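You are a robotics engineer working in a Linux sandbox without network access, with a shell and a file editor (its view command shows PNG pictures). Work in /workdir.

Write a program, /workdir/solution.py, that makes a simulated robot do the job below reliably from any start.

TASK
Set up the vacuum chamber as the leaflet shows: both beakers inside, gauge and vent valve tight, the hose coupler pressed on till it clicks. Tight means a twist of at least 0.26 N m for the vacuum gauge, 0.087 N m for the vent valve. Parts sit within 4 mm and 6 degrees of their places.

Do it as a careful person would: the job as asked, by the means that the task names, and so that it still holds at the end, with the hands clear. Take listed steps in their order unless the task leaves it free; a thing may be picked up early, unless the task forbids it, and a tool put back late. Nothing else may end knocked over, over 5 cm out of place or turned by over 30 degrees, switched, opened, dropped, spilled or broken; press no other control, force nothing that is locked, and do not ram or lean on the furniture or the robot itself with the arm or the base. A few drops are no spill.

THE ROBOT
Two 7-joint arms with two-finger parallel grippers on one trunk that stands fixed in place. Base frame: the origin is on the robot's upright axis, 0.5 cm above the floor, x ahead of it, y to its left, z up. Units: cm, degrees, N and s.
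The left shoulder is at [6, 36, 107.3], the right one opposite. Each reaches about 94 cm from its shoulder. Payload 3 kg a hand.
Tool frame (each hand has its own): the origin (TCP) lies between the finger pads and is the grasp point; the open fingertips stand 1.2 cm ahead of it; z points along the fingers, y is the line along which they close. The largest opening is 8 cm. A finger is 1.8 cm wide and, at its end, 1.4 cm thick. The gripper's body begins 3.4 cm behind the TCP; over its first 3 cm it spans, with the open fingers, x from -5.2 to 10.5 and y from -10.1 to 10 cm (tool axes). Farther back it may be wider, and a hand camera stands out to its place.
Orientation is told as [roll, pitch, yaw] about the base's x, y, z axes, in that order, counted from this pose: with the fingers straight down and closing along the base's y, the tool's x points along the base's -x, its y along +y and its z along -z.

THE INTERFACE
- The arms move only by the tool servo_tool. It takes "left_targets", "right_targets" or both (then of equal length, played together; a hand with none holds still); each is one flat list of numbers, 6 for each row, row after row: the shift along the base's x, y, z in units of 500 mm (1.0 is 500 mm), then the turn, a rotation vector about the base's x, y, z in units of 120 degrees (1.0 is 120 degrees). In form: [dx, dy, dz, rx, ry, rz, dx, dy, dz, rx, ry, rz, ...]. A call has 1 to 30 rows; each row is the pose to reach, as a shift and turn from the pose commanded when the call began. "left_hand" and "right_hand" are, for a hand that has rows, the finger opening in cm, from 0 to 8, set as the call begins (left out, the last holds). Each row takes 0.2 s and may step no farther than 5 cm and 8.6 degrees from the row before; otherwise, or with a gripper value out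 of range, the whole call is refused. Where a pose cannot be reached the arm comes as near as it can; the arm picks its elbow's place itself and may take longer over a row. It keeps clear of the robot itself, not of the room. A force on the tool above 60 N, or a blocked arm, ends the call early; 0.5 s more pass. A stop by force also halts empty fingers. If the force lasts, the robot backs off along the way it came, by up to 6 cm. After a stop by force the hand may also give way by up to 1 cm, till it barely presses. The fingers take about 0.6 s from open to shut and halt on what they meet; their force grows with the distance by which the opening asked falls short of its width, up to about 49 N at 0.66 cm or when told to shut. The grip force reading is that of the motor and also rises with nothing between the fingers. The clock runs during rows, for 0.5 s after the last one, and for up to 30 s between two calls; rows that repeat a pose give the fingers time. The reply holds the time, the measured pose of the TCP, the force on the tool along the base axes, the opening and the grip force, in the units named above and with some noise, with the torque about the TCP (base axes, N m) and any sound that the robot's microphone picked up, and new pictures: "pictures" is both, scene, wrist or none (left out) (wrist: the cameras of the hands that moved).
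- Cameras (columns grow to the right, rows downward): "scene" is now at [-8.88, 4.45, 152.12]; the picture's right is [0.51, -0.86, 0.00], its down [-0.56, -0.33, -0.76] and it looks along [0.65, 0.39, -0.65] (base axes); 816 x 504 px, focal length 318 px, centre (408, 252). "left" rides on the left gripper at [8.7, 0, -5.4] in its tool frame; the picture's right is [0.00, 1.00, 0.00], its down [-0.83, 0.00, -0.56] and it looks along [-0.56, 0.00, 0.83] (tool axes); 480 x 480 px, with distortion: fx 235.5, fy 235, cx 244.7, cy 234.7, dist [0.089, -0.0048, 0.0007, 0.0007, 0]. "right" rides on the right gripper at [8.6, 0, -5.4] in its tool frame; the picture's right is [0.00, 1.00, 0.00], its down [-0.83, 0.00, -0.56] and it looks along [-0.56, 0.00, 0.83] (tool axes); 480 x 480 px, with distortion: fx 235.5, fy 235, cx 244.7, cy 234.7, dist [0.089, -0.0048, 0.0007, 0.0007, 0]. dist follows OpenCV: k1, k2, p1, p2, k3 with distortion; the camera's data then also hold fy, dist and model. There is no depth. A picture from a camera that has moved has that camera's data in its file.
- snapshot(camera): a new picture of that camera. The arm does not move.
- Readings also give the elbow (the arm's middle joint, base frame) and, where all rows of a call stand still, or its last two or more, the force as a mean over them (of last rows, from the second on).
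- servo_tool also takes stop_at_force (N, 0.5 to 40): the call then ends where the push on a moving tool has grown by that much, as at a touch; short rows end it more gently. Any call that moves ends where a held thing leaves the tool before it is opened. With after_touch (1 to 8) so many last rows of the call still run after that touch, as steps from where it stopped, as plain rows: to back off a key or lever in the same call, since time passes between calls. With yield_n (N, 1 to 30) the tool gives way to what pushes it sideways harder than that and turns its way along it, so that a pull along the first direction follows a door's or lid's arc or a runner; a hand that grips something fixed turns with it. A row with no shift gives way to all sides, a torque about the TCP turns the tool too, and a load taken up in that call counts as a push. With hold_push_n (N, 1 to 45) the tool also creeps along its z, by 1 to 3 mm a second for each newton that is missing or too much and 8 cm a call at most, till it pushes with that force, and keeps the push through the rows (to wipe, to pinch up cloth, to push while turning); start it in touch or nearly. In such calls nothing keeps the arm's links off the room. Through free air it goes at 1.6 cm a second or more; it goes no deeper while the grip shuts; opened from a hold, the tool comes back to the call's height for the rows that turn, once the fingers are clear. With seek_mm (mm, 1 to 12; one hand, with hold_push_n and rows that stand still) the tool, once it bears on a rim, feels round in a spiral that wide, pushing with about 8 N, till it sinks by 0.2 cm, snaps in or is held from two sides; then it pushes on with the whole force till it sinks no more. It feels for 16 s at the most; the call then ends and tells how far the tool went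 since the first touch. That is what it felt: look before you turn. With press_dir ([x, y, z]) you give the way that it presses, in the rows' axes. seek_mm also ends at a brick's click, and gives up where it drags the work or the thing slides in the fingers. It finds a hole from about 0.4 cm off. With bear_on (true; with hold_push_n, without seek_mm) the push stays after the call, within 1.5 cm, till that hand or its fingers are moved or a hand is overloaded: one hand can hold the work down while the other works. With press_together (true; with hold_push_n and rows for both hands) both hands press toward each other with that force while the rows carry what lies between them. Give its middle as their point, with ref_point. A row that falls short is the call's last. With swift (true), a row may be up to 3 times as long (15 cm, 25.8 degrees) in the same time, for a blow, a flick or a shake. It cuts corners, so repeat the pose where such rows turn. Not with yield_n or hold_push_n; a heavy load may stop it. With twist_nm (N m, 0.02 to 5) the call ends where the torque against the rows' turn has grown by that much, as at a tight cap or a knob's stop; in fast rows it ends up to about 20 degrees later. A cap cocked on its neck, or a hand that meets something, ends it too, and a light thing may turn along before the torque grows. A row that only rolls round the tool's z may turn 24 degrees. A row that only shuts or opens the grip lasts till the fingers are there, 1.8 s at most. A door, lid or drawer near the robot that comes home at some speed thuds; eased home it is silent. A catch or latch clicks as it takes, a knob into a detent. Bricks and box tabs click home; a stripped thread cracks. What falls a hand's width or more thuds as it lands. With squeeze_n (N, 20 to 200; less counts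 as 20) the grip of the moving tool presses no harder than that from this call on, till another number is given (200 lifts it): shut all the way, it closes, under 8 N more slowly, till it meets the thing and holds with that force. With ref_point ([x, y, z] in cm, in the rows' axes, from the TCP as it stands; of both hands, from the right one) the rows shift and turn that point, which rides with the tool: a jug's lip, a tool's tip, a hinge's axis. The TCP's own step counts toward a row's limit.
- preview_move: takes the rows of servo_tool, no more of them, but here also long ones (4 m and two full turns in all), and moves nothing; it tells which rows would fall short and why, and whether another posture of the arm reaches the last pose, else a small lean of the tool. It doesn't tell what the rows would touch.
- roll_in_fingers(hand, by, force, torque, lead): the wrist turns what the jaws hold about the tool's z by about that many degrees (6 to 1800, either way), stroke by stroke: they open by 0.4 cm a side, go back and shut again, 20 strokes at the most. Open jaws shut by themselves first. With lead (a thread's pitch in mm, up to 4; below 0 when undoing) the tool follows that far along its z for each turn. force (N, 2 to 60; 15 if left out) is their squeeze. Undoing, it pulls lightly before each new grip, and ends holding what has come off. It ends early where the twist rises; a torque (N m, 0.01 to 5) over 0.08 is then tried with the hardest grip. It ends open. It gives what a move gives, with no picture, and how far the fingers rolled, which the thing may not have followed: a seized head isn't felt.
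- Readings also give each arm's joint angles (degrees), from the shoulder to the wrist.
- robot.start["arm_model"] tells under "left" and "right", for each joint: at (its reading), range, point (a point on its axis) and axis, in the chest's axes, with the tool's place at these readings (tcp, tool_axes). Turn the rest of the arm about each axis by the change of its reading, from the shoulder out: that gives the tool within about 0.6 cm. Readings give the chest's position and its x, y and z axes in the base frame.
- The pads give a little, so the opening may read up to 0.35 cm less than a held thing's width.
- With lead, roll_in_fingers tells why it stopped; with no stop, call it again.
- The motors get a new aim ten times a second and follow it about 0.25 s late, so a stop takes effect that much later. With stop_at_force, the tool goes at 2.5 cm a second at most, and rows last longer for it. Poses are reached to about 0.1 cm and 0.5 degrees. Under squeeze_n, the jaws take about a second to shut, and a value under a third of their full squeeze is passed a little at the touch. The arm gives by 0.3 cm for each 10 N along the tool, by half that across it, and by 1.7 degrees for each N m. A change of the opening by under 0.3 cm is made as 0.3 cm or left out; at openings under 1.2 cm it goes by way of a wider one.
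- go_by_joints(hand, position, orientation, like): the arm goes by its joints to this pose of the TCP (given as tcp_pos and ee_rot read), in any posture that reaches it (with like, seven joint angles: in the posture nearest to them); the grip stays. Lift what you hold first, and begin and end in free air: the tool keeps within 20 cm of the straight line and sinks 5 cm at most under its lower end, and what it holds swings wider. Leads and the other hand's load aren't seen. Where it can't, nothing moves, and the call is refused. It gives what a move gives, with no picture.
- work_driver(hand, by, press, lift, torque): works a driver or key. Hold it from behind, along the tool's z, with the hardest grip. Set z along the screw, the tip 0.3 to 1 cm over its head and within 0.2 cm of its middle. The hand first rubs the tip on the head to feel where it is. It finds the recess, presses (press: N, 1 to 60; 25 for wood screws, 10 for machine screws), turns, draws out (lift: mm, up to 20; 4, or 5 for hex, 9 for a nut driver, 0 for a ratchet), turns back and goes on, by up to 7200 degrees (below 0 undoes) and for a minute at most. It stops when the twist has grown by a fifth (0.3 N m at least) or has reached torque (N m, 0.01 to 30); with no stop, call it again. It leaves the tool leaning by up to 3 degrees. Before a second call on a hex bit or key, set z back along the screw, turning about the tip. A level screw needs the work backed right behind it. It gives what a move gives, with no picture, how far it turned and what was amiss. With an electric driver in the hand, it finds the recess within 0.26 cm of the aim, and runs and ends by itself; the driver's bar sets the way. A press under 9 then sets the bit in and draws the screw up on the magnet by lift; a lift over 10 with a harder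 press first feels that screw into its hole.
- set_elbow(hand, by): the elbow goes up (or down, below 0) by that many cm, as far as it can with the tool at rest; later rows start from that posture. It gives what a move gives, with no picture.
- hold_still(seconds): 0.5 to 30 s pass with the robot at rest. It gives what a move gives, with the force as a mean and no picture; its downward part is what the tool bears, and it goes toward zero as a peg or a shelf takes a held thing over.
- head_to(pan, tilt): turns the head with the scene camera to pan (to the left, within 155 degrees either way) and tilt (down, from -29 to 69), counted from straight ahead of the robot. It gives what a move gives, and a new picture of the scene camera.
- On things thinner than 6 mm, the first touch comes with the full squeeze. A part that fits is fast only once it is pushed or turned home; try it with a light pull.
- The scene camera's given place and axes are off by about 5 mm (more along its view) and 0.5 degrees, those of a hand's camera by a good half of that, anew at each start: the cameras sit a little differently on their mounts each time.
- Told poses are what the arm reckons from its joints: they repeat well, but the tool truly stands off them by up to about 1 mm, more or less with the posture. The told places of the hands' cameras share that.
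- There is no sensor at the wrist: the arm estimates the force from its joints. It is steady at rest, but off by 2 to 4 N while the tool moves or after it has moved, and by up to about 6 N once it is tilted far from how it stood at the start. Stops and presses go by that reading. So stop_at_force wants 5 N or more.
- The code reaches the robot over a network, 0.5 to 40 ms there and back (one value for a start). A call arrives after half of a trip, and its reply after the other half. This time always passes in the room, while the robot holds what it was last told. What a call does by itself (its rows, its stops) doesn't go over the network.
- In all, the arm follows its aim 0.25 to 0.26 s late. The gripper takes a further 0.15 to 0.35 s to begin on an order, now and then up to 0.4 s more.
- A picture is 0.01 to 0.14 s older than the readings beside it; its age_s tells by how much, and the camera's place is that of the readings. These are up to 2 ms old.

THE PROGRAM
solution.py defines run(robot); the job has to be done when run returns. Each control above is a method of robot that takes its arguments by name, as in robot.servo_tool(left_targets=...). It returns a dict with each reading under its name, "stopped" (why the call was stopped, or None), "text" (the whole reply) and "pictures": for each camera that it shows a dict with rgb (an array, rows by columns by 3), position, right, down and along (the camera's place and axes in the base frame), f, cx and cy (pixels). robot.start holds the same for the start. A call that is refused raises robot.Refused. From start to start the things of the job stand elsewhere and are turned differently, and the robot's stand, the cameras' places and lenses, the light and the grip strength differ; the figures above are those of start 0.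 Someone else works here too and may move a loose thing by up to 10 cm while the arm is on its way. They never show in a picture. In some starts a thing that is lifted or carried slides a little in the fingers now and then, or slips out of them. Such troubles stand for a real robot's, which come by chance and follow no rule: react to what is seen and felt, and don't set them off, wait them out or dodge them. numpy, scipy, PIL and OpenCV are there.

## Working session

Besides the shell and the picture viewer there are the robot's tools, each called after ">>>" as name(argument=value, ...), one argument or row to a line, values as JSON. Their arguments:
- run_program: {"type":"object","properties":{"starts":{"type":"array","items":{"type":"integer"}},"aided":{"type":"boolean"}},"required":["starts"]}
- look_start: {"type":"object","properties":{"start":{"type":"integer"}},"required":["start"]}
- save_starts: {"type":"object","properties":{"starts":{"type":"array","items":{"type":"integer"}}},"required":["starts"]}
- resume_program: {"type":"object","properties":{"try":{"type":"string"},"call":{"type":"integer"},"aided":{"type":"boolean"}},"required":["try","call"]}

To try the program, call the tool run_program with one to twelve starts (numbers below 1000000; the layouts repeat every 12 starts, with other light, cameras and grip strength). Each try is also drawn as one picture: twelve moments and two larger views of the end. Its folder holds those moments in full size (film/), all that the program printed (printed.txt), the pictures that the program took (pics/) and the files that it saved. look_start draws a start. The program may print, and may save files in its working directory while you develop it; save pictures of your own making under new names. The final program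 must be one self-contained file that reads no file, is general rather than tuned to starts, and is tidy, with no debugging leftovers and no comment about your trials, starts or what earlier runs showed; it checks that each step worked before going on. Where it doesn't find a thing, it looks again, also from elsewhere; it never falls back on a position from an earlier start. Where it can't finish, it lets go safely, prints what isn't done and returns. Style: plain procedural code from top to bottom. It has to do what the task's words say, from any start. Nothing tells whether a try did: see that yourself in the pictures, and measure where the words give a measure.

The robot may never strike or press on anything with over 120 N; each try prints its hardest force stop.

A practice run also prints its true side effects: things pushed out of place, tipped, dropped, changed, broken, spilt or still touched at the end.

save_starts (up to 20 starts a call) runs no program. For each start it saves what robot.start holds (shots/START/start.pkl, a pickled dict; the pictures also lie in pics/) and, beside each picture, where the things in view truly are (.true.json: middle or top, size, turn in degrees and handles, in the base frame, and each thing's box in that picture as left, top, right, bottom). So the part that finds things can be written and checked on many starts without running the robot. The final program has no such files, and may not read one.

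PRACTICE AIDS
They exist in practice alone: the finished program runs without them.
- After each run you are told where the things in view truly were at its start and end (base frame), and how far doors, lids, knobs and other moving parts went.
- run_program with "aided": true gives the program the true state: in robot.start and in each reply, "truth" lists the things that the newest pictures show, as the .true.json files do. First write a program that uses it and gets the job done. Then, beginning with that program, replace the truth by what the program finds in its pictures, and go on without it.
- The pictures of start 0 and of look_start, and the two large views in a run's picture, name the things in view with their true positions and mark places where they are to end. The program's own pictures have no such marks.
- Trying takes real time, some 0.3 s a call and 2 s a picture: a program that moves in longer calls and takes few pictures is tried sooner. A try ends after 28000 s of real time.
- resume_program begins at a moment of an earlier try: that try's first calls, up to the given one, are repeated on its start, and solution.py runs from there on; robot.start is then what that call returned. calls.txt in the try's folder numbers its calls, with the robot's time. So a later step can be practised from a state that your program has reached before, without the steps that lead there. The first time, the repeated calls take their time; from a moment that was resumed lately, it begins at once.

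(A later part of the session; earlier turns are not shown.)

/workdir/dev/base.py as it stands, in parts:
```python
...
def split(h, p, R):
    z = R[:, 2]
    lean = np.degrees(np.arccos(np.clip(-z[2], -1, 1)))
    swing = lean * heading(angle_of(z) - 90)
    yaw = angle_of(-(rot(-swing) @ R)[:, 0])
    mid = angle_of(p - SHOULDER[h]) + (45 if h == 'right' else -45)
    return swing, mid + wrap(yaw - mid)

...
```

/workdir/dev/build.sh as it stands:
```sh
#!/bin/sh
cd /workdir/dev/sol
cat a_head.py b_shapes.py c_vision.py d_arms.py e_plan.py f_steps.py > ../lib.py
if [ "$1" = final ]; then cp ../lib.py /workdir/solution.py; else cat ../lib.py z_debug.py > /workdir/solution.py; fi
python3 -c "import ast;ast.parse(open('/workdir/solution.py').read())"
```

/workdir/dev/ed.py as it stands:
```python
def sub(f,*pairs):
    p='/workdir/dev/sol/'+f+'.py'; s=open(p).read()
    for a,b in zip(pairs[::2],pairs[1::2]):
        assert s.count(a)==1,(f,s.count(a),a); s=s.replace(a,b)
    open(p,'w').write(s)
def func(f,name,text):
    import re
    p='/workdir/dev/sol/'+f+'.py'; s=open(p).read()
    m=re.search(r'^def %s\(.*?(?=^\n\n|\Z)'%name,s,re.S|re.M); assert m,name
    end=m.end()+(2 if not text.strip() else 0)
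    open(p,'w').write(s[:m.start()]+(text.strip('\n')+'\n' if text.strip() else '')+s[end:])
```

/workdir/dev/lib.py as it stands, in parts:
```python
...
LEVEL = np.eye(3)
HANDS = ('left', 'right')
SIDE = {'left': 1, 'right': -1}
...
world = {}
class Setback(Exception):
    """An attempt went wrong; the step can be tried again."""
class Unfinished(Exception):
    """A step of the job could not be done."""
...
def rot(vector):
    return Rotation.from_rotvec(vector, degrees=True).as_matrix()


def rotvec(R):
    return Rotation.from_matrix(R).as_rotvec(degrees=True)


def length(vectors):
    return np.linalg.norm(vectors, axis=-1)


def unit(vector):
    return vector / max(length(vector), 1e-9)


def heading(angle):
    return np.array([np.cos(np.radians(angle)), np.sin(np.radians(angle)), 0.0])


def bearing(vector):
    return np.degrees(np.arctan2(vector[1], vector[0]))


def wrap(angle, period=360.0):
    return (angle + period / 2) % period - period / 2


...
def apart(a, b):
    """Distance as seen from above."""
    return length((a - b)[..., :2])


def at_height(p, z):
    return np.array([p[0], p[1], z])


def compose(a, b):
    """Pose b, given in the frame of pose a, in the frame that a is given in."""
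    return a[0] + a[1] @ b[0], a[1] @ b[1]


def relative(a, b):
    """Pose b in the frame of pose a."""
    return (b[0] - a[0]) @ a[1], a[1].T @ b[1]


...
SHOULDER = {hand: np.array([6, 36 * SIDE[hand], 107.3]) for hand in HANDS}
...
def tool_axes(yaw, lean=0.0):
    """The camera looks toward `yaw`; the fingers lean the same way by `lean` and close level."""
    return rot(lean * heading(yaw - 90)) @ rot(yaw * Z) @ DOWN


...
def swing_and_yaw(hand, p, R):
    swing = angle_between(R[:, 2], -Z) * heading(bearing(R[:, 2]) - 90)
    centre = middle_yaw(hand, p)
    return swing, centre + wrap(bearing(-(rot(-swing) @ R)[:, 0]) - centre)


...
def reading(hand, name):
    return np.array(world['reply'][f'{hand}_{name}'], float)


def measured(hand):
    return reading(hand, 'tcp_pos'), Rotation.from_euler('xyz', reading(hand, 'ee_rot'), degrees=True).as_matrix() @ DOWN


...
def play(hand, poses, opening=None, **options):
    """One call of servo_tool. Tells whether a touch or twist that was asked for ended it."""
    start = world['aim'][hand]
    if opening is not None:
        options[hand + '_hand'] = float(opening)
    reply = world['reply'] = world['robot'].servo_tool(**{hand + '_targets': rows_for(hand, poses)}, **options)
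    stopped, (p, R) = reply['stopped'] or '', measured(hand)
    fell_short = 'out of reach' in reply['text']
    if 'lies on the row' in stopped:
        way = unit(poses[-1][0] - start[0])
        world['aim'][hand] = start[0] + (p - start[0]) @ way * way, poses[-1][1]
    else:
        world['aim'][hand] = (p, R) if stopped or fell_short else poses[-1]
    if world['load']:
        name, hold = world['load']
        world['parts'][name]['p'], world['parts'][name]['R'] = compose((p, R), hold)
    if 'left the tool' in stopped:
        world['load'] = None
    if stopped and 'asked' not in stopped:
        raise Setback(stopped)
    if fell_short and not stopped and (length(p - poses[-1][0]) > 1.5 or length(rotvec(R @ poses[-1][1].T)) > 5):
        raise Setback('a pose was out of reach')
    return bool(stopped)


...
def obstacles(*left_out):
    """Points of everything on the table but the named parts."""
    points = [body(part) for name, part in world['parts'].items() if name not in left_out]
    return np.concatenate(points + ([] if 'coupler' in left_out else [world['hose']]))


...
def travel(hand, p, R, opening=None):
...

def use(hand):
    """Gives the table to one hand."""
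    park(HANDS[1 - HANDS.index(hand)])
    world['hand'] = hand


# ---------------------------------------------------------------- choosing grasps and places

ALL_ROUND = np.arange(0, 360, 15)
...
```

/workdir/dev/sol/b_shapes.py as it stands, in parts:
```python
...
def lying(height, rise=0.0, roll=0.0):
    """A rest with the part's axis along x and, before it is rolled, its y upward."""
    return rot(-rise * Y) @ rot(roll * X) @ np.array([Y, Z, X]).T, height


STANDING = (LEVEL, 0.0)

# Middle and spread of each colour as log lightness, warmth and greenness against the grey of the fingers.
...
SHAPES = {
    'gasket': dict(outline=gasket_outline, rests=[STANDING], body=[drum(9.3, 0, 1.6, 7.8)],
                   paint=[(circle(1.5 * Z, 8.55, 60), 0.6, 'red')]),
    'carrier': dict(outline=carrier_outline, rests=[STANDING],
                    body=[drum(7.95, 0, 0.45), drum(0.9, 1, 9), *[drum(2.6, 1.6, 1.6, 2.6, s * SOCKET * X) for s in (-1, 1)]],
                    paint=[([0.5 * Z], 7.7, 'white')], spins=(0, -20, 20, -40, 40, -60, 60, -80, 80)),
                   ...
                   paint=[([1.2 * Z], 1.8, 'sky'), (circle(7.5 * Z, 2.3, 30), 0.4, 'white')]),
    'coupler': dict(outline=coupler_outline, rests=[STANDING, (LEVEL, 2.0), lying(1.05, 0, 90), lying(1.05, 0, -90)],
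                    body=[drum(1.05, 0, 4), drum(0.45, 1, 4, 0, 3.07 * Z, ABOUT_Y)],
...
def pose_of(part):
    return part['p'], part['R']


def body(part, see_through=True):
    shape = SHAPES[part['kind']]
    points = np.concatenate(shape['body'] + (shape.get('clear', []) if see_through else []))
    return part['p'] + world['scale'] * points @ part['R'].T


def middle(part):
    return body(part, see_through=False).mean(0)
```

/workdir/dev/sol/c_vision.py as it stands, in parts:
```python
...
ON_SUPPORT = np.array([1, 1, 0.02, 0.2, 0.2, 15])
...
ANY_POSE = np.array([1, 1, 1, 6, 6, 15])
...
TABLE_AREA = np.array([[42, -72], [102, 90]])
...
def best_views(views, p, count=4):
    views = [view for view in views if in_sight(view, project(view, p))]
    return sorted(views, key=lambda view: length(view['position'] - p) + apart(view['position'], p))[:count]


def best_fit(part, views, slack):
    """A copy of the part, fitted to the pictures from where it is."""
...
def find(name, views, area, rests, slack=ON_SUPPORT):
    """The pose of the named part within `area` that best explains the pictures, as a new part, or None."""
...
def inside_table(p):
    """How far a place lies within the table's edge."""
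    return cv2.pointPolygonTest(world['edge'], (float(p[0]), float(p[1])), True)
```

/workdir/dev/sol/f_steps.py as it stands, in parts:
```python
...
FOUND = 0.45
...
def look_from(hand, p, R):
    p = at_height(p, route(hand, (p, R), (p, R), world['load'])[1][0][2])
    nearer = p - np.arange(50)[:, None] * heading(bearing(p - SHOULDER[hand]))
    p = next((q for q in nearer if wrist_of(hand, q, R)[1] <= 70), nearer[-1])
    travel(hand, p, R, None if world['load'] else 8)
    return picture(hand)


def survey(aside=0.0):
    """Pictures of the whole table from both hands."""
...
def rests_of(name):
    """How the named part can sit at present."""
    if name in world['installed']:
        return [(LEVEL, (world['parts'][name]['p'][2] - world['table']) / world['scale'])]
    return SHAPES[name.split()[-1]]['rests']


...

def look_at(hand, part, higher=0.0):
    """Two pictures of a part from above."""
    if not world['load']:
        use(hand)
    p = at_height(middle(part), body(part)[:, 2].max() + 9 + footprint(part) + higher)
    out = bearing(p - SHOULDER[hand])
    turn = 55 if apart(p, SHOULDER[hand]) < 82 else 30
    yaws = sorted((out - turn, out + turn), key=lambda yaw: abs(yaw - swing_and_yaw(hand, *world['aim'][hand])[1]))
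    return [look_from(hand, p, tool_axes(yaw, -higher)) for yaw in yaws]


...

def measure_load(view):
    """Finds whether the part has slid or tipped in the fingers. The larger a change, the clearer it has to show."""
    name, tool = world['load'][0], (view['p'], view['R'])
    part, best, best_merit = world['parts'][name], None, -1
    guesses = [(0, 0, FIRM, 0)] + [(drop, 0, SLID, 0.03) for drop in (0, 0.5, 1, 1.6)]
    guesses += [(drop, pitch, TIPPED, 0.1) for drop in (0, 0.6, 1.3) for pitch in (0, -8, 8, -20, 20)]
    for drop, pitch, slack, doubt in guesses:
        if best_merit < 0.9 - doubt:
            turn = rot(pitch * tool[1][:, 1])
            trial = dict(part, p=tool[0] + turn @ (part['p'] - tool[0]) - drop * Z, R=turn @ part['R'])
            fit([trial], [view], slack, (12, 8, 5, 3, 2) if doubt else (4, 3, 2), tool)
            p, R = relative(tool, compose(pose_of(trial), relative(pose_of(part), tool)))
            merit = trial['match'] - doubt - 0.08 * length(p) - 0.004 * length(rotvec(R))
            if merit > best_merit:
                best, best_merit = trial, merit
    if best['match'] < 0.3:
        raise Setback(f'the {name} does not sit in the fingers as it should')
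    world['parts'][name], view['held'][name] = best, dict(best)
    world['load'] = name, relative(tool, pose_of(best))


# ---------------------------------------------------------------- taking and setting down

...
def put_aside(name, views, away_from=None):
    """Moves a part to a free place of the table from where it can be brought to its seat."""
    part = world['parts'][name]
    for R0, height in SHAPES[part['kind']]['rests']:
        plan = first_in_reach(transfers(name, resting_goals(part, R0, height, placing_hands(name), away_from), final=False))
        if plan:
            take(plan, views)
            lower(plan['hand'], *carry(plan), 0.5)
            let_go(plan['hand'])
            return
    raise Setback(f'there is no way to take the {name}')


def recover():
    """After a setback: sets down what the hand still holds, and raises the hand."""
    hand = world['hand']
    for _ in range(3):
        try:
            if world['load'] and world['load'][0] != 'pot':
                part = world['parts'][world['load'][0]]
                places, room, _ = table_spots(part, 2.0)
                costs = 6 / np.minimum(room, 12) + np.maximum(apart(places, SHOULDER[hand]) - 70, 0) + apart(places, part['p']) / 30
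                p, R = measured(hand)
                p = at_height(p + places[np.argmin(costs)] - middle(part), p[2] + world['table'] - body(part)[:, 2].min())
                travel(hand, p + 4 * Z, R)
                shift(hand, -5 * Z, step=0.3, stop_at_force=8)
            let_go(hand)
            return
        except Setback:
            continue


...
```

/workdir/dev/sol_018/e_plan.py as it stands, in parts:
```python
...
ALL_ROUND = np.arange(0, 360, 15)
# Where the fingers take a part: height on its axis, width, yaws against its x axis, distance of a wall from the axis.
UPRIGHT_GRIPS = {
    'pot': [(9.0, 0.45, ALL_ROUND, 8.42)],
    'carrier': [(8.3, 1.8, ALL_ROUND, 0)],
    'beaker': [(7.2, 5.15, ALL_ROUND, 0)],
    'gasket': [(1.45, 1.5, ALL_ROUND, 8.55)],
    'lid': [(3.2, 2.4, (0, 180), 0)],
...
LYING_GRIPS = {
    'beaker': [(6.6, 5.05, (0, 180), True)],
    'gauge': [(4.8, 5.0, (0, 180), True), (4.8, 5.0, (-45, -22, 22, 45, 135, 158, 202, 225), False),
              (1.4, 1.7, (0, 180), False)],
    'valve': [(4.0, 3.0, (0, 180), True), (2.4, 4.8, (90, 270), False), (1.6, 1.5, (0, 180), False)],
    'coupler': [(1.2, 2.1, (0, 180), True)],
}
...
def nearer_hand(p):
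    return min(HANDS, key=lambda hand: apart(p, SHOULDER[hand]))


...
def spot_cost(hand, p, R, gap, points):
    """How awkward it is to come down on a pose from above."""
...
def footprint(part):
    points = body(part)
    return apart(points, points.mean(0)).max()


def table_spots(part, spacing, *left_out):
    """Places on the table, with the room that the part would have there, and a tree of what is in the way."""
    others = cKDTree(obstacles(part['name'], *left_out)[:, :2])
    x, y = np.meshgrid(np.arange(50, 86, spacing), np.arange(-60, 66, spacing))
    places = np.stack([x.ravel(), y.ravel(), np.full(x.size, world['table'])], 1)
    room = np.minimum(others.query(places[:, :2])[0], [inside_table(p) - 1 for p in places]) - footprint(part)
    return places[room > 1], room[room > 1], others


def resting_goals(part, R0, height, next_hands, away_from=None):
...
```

View /workdir/pics/m.png

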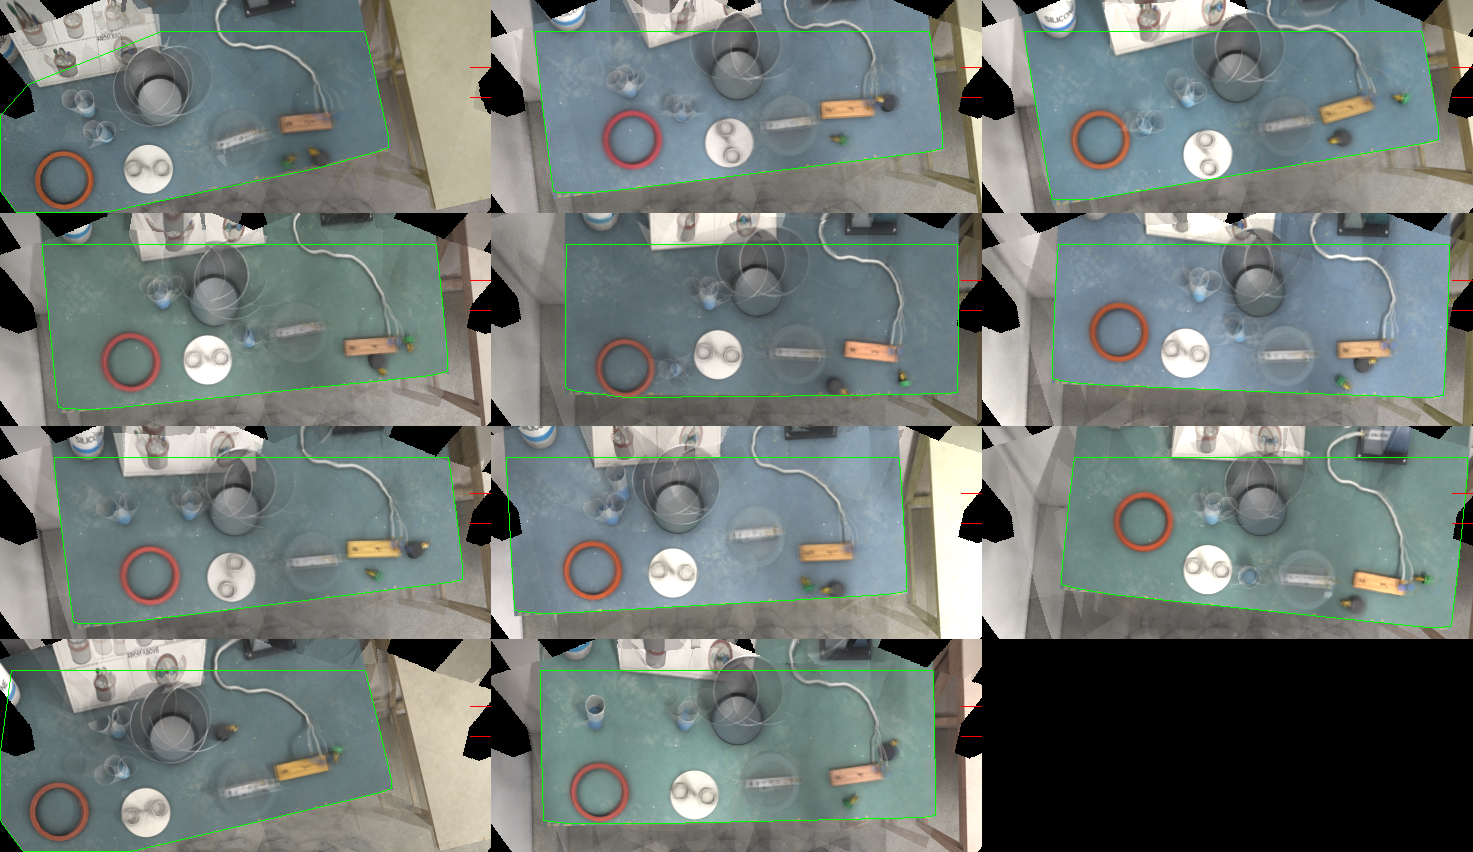

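```bash
cd /workdir/dev; python3 - <<'E'
from ed import *
sub('b_shapes',"rests=[STANDING, (LEVEL, 2.0), lying(1.05, 0, 90), lying(1.05, 0, -90)],","rests=[STANDING, lying(1.05, 0, 90), lying(1.05, 0, -90)],",
"STANDING = (LEVEL, 0.0)\n","STANDING, ON_HOLDER = (LEVEL, 0.0), (LEVEL, 2.0)\n")
sub('d_arms',"""    if 'left the tool' in stopped:
        world['load'] = None
    if stopped and""","""        if 'left the tool' in stopped or (name != 'pot' and reading(hand, 'finger_gap') < 0.4):
            world['load'] = None
            world['parts'][name]['p'][2] -= body(world['parts'][name])[:, 2].min() - world['table']
            raise Setback(f'the {name} slipped out of the fingers')
    if stopped and""")
func('d_arms','park','''
def twisted(hand):
    return np.abs(reading(hand, 'joint angles')[[2, 4]]).max() > 50


def park(hand):
    """Takes the hand to its side of the robot, with the arm in its plain posture."""
    p = SHOULDER[hand] + (34, 12 * SIDE[hand], 4)
    if apart(world['aim'][hand][0], p) < 1:
        return
    travel(hand, p, tool_axes(0))
    if twisted(hand):
        plain = [-19 * SIDE[hand], -25, 0, 143, 0, 60, -19 * SIDE[hand]]
        try:
            world['reply'] = world['robot'].go_by_joints(hand=hand, position=list(p), orientation=[0, 0, 0], like=plain)
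        except world['robot'].Refused:
            return
        world['aim'][hand] = measured(hand)
''')
func('d_arms','use','''
def use(hand):
    """Gives the table to one hand."""
    park(HANDS[1 - HANDS.index(hand)])
    world['hand'] = hand
    if abs(reading(hand, 'joint angles')[2]) > 70:
        park(hand)
''')
sub('e_plan',"""    'beaker': [(6.6, 5.05, (0, 180), True)],""","""    'beaker': [(6.6, 5.05, (0, 180), True), (4.2, 4.65, (0, 180), False), (1.5, 4.2, (0, 180), False)],""",
"[(1.2, 2.1, (0, 180), True)]","[(1.3, 2.1, (0, 180), True)]")
func('e_plan','grasps','''
def upright(part):
    return abs(part['R'][2, 2]) > 0.7


def grasps(part):
    """The tool poses that take a part, as (p, R, width, lean, good for placing)."""
    scale, axis, floor, spots = world['scale'], part['R'][:, 2], body(part)[:, 2].min(), []
    if upright(part):
        leans = (0, -12, 12, -22, 22, -35, 35) if axis[2] > 0 else (-45, 45)
        height, width, yaws, wall = UPRIGHT_GRIPS[part['kind']]
        for yaw in bearing(part['R'][:, 0]) + np.array(yaws):
            for side in (-1, 1) if wall else (0,):
                spots.append((height * axis + side * wall * unit(np.cross(axis, heading(yaw))), yaw, width, True))
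    else:
        leans = (0, -20, 20, -35, -45, -52, -60)
        for height, width, yaws, good in LYING_GRIPS.get(part['kind'], []):
            spots += [(height * axis, bearing(axis) + yaw, width, good) for yaw in yaws]
    for offset, yaw, width, good in spots:
        p = part['p'] + scale * offset
        for lean in leans:
            lowest = floor + 0.25 + 1.2 * np.cos(np.radians(lean)) + 0.9 * np.sin(np.radians(abs(lean)))
            yield at_height(p, max(p[2], lowest)), tool_axes(yaw, lean), scale * width, lean, good
''')
s=open('sol/e_plan.py').read()
import re
a=s.index('UPRIGHT_GRIPS = {'); b=s.index('}',a)
s=s[:a]+s[a:b].replace(': [(',': (').replace(')],','),')+s[b:]
open('sol/e_plan.py','w').write(s)
func('e_plan','picks','''
def picks(part, *left_out):
    """The ways to take a part, cheapest first."""
    points, found = obstacles(part['name'], *left_out), []
    for p, R, width, lean, good in grasps(part):
        for hand in HANDS:
            openings = (min(width + 2.2, 8), width + 1.0)
            cost, opening = min((spot_cost(hand, p, R, gap, points) + 1 / (gap - width), gap) for gap in openings)
            if np.isfinite(cost):
                found.append(dict(hand=hand, grasp=(p, R), width=width, opening=opening, good=good,
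                                  cost=cost + abs(lean) / (15 if upright(part) else 60) + (not good)))
    return sorted(found, key=lambda pick: pick['cost'])
''')
func('e_plan','transfers','''
def transfers(name, ways, goals):
    """The cheapest plans to bring a part, taken in one of these ways, to one of the goals (p, R, cost)."""
    part, points, plans = world['parts'][name], obstacles(name), []
    for pick in ways:
        hold, options = relative(pose_of(part), pick['grasp']), []
        bound = plans[11]['total'] if len(plans) > 11 else np.inf
        for p, R, extra in goals:
            release = compose((p, R), hold)
            total = pick['cost'] + extra + length(rotvec(R @ part['R'].T)) / 360
            if total < bound and release[1][2, 2] < -0.55:
                total += spot_cost(pick['hand'], *release, pick['width'] + 1.0, points)
                if total < bound:
                    bound, options = total, [dict(pick, name=name, goal=(p, R), release=release, total=total)]
        plans = sorted(plans + options, key=lambda plan: plan['total'])
    return plans[:12]
''')
func('e_plan','table_spots','''
def table_spots(part, spacing, *left_out):
    """Places on the table, with the room that the part would have there, and a tree of what is in the way."""
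    others = cKDTree(obstacles(part['name'], *left_out)[:, :2])
    x, y = np.meshgrid(np.arange(50, 88 - footprint(part), spacing), np.arange(-60, 66, spacing))
    places = np.stack([x.ravel(), y.ravel(), np.full(x.size, world['table'])], 1)
    room = np.minimum(others.query(places[:, :2])[0], [inside_table(p) - 1 for p in places]) - footprint(part)
    return places[room > 1], room[room > 1], others
''')
func('e_plan','resting_goals','''
def resting_goals(part, rest, hand, next_hands, away_from=None):
    """Free places on the table where one hand can rest the part and one of the next hands can easily take it."""
    places, room, _ = table_spots(part, 2.0)
    reach = np.min([apart(places, SHOULDER[other]) for other in next_hands], 0)
    costs = 6 / np.minimum(room, 12) + np.maximum(reach - 66, 0) / 4 + apart(places, part['p']) / 60
    costs += np.maximum(apart(places, SHOULDER[hand]) - 76, 0)
    if away_from is not None:
        costs += np.maximum(26 - apart(places, away_from), 0)
    goals, points = [], obstacles(part['name'])
    for _ in range(min(4, len(places))):
        i = np.argmin(costs)
        for yaw in ALL_ROUND[::2]:
            trial = dict(part, p=0 * Z, R=rot(yaw * Z) @ rest[0])
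            trial['p'] = at_height(places[i] - middle(trial), world['table'] + rest[1] * world['scale'])
            again = [spot_cost(other, p, R, width + 2, points) for p, R, width, lean, good in grasps(trial)
                     for other in next_hands if lean == -45 and good and R[:, 2] @ trial['R'][:, 2] < 0]
            kink = abs(wrap(bearing(trial['R'][:, 1]) - world['barb'])) / 30 * (part['kind'] == 'coupler')
            goals.append((trial['p'], trial['R'], costs[i] + 2 * min(again, default=0) + kink))
        costs[apart(places, places[i]) < 8] += 10
    return [goal for goal in goals if np.isfinite(goal[2])]
''')
E
cat > sol/f_steps_new.py <<'E'
def look_at(hand, part, higher=0.0):
    """Two pictures of a part from above. What the hand holds stays level and is kept to one side."""
    p = at_height(middle(part), body(part)[:, 2].max() + 9 + footprint(part) + higher)
    if world['load']:
        R = world['aim'][hand][1]
        return [look_from(hand, p + beside(hand, p, R) + step * X, R) for step in (-4, 4)]
    use(hand)
    out, now = bearing(p - SHOULDER[hand]), swing_and_yaw(hand, *world['aim'][hand])[1]
    turn = 55 if apart(p, SHOULDER[hand]) < 82 else 30
    yaws = sorted((out - turn, out + turn), key=lambda yaw: abs(yaw - now))
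    return [look_from(hand, p, tool_axes(yaw, -higher)) for yaw in yaws]


def beside(hand, p, R):
    """The step to the side that takes the held part out of the camera's view of what is under it."""
    side = R[:, 1] if R[:, 1] @ (SHOULDER[hand] - p) > 0 else -R[:, 1]
    return (2 + 1.1 * footprint(world['parts'][world['load'][0]])) * unit(at_height(side, 0))


def refit(name, views, slack=ON_SUPPORT):
    """Measures a part that should be about where it was. Tells whether it is."""
    trial = best_fit(world['parts'][name], views, slack)
    if trial['match'] > FOUND:
        world['parts'][name] = trial
    return trial['match'] > FOUND


def around(p, radius):
    return np.array([p[:2] - radius, p[:2] + radius])


def search(name, views, area, least=FOUND + 0.05):
    """Seeks a part in the pictures. The pot and what is installed in it move together."""
    parts, stack = world['parts'], ['pot'] + world['installed']
    found = find(name, views, area, rests_of(name))
    if not found or found['match'] < least:
        return False
    moved = at_height(found['p'] - parts[name]['p'], 0)
    for other in stack if name in stack else []:
        parts[other]['p'] = parts[other]['p'] + moved
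    parts[name] = found
    return True


def on_pot(name):
    return name != 'pot' and apart(middle(world['parts'][name]), world['parts']['pot']['p']) < 9


def locate(name, hand):
    """Measures a part from close by; where it has gone, seeks it nearby and then all over the table."""
    parts = world['parts']
    for _ in range(4):
        views = look_at(hand, parts[name])
        near = around(middle(parts[name]), 20)
        if refit(name, views, ANY_POSE if on_pot(name) else ON_SUPPORT):
            if parts[name]['match'] < 0.75 and not on_pot(name):
                search(name, views, around(middle(parts[name]), 9), parts[name]['match'] + 0.06)
            return views
        if not (search(name, views, near) or search(name, views + look_at(hand, parts[name], 16), near)):
            if world['load']:
                raise Setback(f'the {name} is not where it was')
            if not (search(name, survey(), TABLE_AREA) or search(name, survey(7), TABLE_AREA, FOUND)):
                break
        if not world['load'] and apart(parts[name]['p'], SHOULDER[hand]) > 85:
            hand = nearer_hand(parts[name]['p'])
    raise Unfinished(f'the {name} was not found')


def check_neighbours(name, views):
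    """Notices loose parts beside the named one that no longer stand where they did."""
    parts = world['parts']
    covered = world['installed'] + ['pot'] * ('gasket' in world['installed'])
    for other in set(parts) - set(covered) - {name}:
        centre = middle(parts[other])
        if apart(centre, middle(parts[name])) < 16 + footprint(parts[other]) and len(best_views(views, centre)) > 1:
            if best_fit(parts[other], views, ON_SUPPORT)['match'] < FOUND:
                search(other, views, around(centre, 13), FOUND + 0.15)
E
python3 - <<'E'
from ed import *
s=open('sol/f_steps.py').read()
a=s.index('def look_at('); b=s.index('def measure_load(')
s=s[:a]+open('sol/f_steps_new.py').read()+'\n\n'+s[b:]
a=s.index('# ---------------------------------------------------------------- taking and setting down')
open('sol/f_look.py','w').write(s[:a].replace("    return SHAPES[name.split()[-1]]['rests']\n","    return SHAPES[name.split()[-1]]['rests'] + [ON_HOLDER] * (name == 'coupler')\n"))
open('sol/g_steps.py','w').write(s[a:])
E
rm sol/f_steps.py sol/f_steps_new.py; sed -i 's/f_steps.py/f_look.py g_steps.py/' build.sh; grep -n "set(parts)" sol/*.py
```

```text
sol/f_look.py:142:    for other in set(parts) - set(covered) - {name}:
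```

```bash
cd /workdir/dev; for s in $(seq 48 59); do ./lg 018 $s | grep -E "lower -> " | grep -E "gauge|valve|coupler" | grep -vE " t(8[0-9]|9[0-9])\." | sed "s/^/$s/; s/ c\[[^]]*\]//; s/lower -> //" ; done; for s in $(seq 48 59); do ./lg 018 $s | grep -E "lower -> " | grep -vE "gauge|valve|coupler" | sed -E "s/.*(True|False) off \[[^ ]+ [^ ]+ ([^ ]+)\] F \[[^]]*\] (first |second )?([a-z]).*/\4\2/" | tr '\n' ' '; done
```

```text
48 212 468 True off [-0.06 -0.01 -0.01] F [-3.7 -1.3 6.1] gauge y-30 t0.6 m60 | err [-0.08 -0.15 0.08] y-31.0 t0
48 349 800 True off [0. -0.23 0.25] F [-0.7 -1.5 4.4] valve y0 t0.3 m39 | err [0.01 0.07 0.08] y104.0 t11
49 238 525 True off [-0.01 -0.01 0.03] F [1.9 -3.1 4.7] gauge y75 t0.2 m83 | err [-0.02 -0. 0.08] y75.0 t0
50 316 654 True off [0.13 0.26 0.06] F [-0.9 1.6 4.6] gauge y-29 t0.1 m55 | err [0.08 0.26 -0.03] y-29.0 t5
50 444 934 True off [-0.19 0.07 0.21] F [-3.6 -0.5 3.2] valve y59 t0.3 m41 | err [-0.16 0.11 0.16] y146.0 t6
50 575 1216 True off [0.08 0.05 0.09] F [2.1 2. 5.] coupler y-85 t0.2 m57 | err [0.19 0.06 -0.03] y-85.0 t2
52 266 610 True off [-0. 0.11 0.] F [-0.8 2.9 5.9] gauge y179 t0.4 m85 | err [0. 0.1 0.06] y178.0 t0
52 442 1017 True off [0.1 0.38 -0.01] F [-3.4 -0.8 7.] valve y-14 t0.2 m38 | err [0.15 0.34 0.11] y84.0 t0
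52 561 1294 True off [0.02 -0.02 -1.1] F [-0.2 0.6 0.8] coupler y-90 t0.4 m55 | err [0.13 -0.01 -0.07] y-90.0 t5
52 593 1370 True off [0.07 -0.04 0.45] F [2.2 -2.4 3.5] coupler y-116 t0.4 m61 | err [0.29 -0.08 -0.08] y-126.0 t5
54 345 792 True off [-0.07 0.06 -0.02] F [0.5 -1. 4.1] gauge y-29 t0.5 m68 | err [-0. -0.11 0.12] y-31.0 t0
54 563 1280 False off [-0.18 -0.27 1.34] F [-2.4 -2.1 -0.6] valve y-14 t0.1 m34 | err [0.13 0.48 0.2] y91.0 t15
56 288 638 True off [0.15 0.17 0.15] F [-0.3 0.1 7.7] gauge y-29 t0.4 m48 | err [-0.01 0.12 -0.04] y-30.0 t6
56 408 916 True off [0.03 0.24 0.21] F [-3. 1.3 2.8] valve y0 t0.3 m44 | err [0.04 0.25 0.02] y90.0 t5
56 538 1189 True off [0.16 0.08 0.16] F [0.8 1.7 3.6] coupler y-87 t0.2 m52 | err [0.16 -0.01 -0.08] y-86.0 t2
57 257 584 True off [0.05 -0.05 0.03] F [-1.8 1.9 4.3] gauge y-29 t0.7 m69 | err [-0.01 -0.04 0.06] y-30.0 t0
57 401 908 True off [0.27 -0.09 0.16] F [0.1 -2.4 2.6] valve y60 t0.6 m33 | err [0.05 -0.01 0.01] y102.0 t5
57 576 1242 False off [0.31 0.2 3.03] F [-0.4 -1.1 -1.3] coupler y-85 t0.2 m65 | err [0.01 0.05 -0.16] y-82.0 t7
59 244 545 True off [-0.06 0.08 -0.01] F [-2.5 3.4 0.] gauge y-164 t0.3 m76 | err [-0.13 0.07 0.17] y-165.0 t0
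c0. b0.07 b-0.01 g-0.24 l0.09 c0.1 b0.35 b0.09 g-0.39 l0.12 c0.07 b0.11 b1.44 b0.28 g-0.21 l0.13 c0.14 b0.36 b0.04 g-0.23 l0.12 c0.04 c0.03 b0.12 b-0.06 b0.43 b0.12 b0.09 g-0.28 l0.14 c0.04 c0.1 b0.04 b-0.01 b0.05 g-0.2 l0.13 c0.07 b0.11 b0.11 g-0.37 l0.12 c0.08 b0.22 b0.18 g-0.08 l0.14 c0.04 b0.04 b-0.01 g-0.22 l0.1 
```

```bash
cd /workdir/dev; ./lg 018 52 543 600 185
```

```text
 543 1245 refit -> True v[97, 98] valve c[66.15 25.75 90.08] y-136 t0.4 m81 | err [-0.05 -0.05 0.18] y84.0 t0
 543 1245 refit -> True v[97, 98] lid c[64.88 19.89 87.78] y-102 t0.1 m77 | err [-0.02 -0.01 0.08] y-102.0 t0
 543 1245 seated -> True [array([0. , -0.01, -0.24])]
 543 1245 screw_in -> True
 543 1245 place_part coupler
 548 1256 refit -> True v[99, 100] coupler c[68.84 -38.87 78.23] y-86 t0.0 m88 | err [0.04 0.03 0.03] y-86.0 t0
 548 1256 seated -> False [array([4.6 , -52.94, -12.74])]
 548 1256 PREVIEW right hand would fall short: row 6, 7 (row 6: joint 1 at its end (1 is at the shoulder); short by 11.7 cm and 0.0 degrees; another
 548 1256 PREVIEW right hand would fall short: row 6, 7 (row 6: joint 1 at its end (1 is at the shoulder); short by 11.6 cm and 3.0 degrees; another
 548 1256 PREVIEW right hand would fall short: row 4, 5, 6, 7, 8, 9 (row 4: joint 1, 3, 7 at its end (1 is at the shoulder); short by 0.2 cm and 78.
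 548 1256 PREVIEW right hand would fall short: row 6, 7 (row 6: joint 1 at its end (1 is at the shoulder); short by 11.7 cm and 4.0 degrees; another
 548 1256 PREVIEW right hand would fall short: row 6, 7 (row 6: joint 1 at its end (1 is at the shoulder); short by 11.8 cm and 7.0 degrees; another
 548 1256 PREVIEW right hand would fall short: row 6, 7 (row 6: joint 1 at its end (1 is at the shoulder); short by 11.8 cm and 4.0 degrees; another
 548 1256 PREVIEW right hand would fall short: row 5, 6 (row 5: joint 1 at its end (1 is at the shoulder); short by 11.8 cm and 4.0 degrees; another
 548 1256 PREVIEW right hand would fall short: row 5, 6 (row 5: joint 1 at its end (1 is at the shoulder); short by 11.9 cm and 6.0 degrees; another
 548 1256 PREVIEW right hand would fall short: row 4, 5, 6, 7, 8, 9 (row 4: joint 1, 3, 7 at its end (1 is at the shoulder); short by 0.2 cm and 78.
 548 1256 PREVIEW right hand would fall short: row 6, 7 (row 6: joint 1 at its end (1 is at the shoulder); short by 11.6 cm and 7.0 degrees; another
 548 1256 PREVIEW right hand would fall short: row 6, 7 (row 6: joint 1 at its end (1 is at the shoulder); short by 11.7 cm and 7.0 degrees; another
 548 1256 PREVIEW right hand would fall short: row 4, 5, 6, 7, 8, 9 (row 4: joint 1, 3, 7 at its end (1 is at the shoulder); short by 0.2 cm and 78.
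 548 1256 first_in_reach -> None of 12
 548 1256 put_aside coupler
 548 1256 first_in_reach -> right coupler w2.1 o4.3 [68.24 -38.9 79.62] yaw 23 lean 0 => [65.01 -12. 79.63] yaw 19 lean 0 cost 0.8/2.2 of 12
 551 1267 refit -> True v[99, 100, 101] coupler c[68.84 -38.84 78.25] y-86 t0.1 m83 | err [0.04 0.06 0.05] y-86.0 t0
 553 1273 take -> gap 2.08 hold [-0.05 -0.08 3.38] [-147.51 102.8 0.07]
 557 1287 measure_load -> v102 hold [0.09 0.08 3.49] [143.82 -100.51 -3.87] coupler c[65.55 -11.83 80.02] y-89 t4.8 m55 | err [0.15 0.07 -0.18] y-90.0 t0
 561 1294 lower -> True off [0.02 -0.02 -1.1] F [-0.2 0.6 0.8] coupler c[65.63 -12.01 77.13] y-90 t0.4 m55 | err [0.13 -0.01 -0.07] y-90.0 t5
 563 1298 put_aside -> None
 563 1298 place_part -> False
 563 1298 place_part coupler
 568 1312 refit -> True v[103, 104] coupler c[65.02 -12.41 77.13] y-89 t0.4 m49 | err [0.02 0.29 0.83] y-128.0 t3
 568 1312 seated -> False [array([0.8 , -26.45, -13.84])]
 568 1312 first_in_reach -> left coupler w2.1 o4.3 [64.42 -12.4 78.52] yaw -19 lean 0 => [63.63 14.03 92.36] yaw -46 lean 0 cost 1.3/2.3 of 12
 571 1323 take RAISED the coupler has moved
 571 1323 place_part RAISED the coupler has moved
 571 1323 recover None
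 573 1326 place_part coupler
 577 1335 refit -> True v[106, 107] coupler c[64.93 -12.73 77.13] y-117 t0.4 m54 | err [-0.07 -0.03 0.83] y-128.0 t3
 577 1335 seated -> False [array([0.77, -26.5 , -13.84])]
 577 1335 first_in_reach -> left coupler w2.1 o4.3 [64.4 -12.44 78.52] yaw -47 lean 0 => [63.63 14.03 92.36] yaw -46 lean 0 cost 1.2/2.2 of 12
 580 1346 refit -> True v[106, 107, 108] coupler c[64.96 -12.73 77.13] y-118 t0.4 m43 | err [-0.04 -0.03 0.83] y-128.0 t3
 582 1351 take -> gap 1.95 hold [-0.04 0. 3.36] [-103.29 146.55 -0.24]
 585 1357 measure_load -> v109 hold [-0.19 0.15 4.3] [101.81 -144.85 -0.5] coupler c[60.5 9.97 98.75] y-117 t3.5 m61 | err [0.2 -0.03 -0.15] y-126.0 t3
 585 1357 refit -> True v[109] lid c[64.92 19.87 87.78] y-102 t0.1 m71 | err [0.02 -0.03 0.08] y-102.0 t0
 588 1362 measure_load -> v110 hold [-0.18 0.18 4.31] [101.69 -144.74 -0.2] coupler c[64.21 13.71 94.23] y-116 t0.4 m61 | err [0.21 -0.09 -0.07] y-126.0 t5
 588 1362 refit -> True v[109, 110] lid c[64.95 19.87 87.77] y-102 t0.1 m80 | err [0.05 -0.03 0.07] y-102.0 t0
 592 1365 ! stopped in row 14 (left hand): the force on the tool changed by as muc [63.45, 14.23, 93.71] F [0.2, -2.4, -0.2] Tz 0.08
 593 1370 lower -> True off [0.07 -0.04 0.45] F [2.2 -2.4 3.5] coupler c[64.29 13.72 91.42] y-116 t0.4 m61 | err [0.29 -0.08 -0.08] y-126.0 t5
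 597 1373 ! ['heard: snap'] [63.54, 14.12, 93.14] F [0.8, -5.8, 24.6] Tz 0.1
 598 1375 press_home -> True
```

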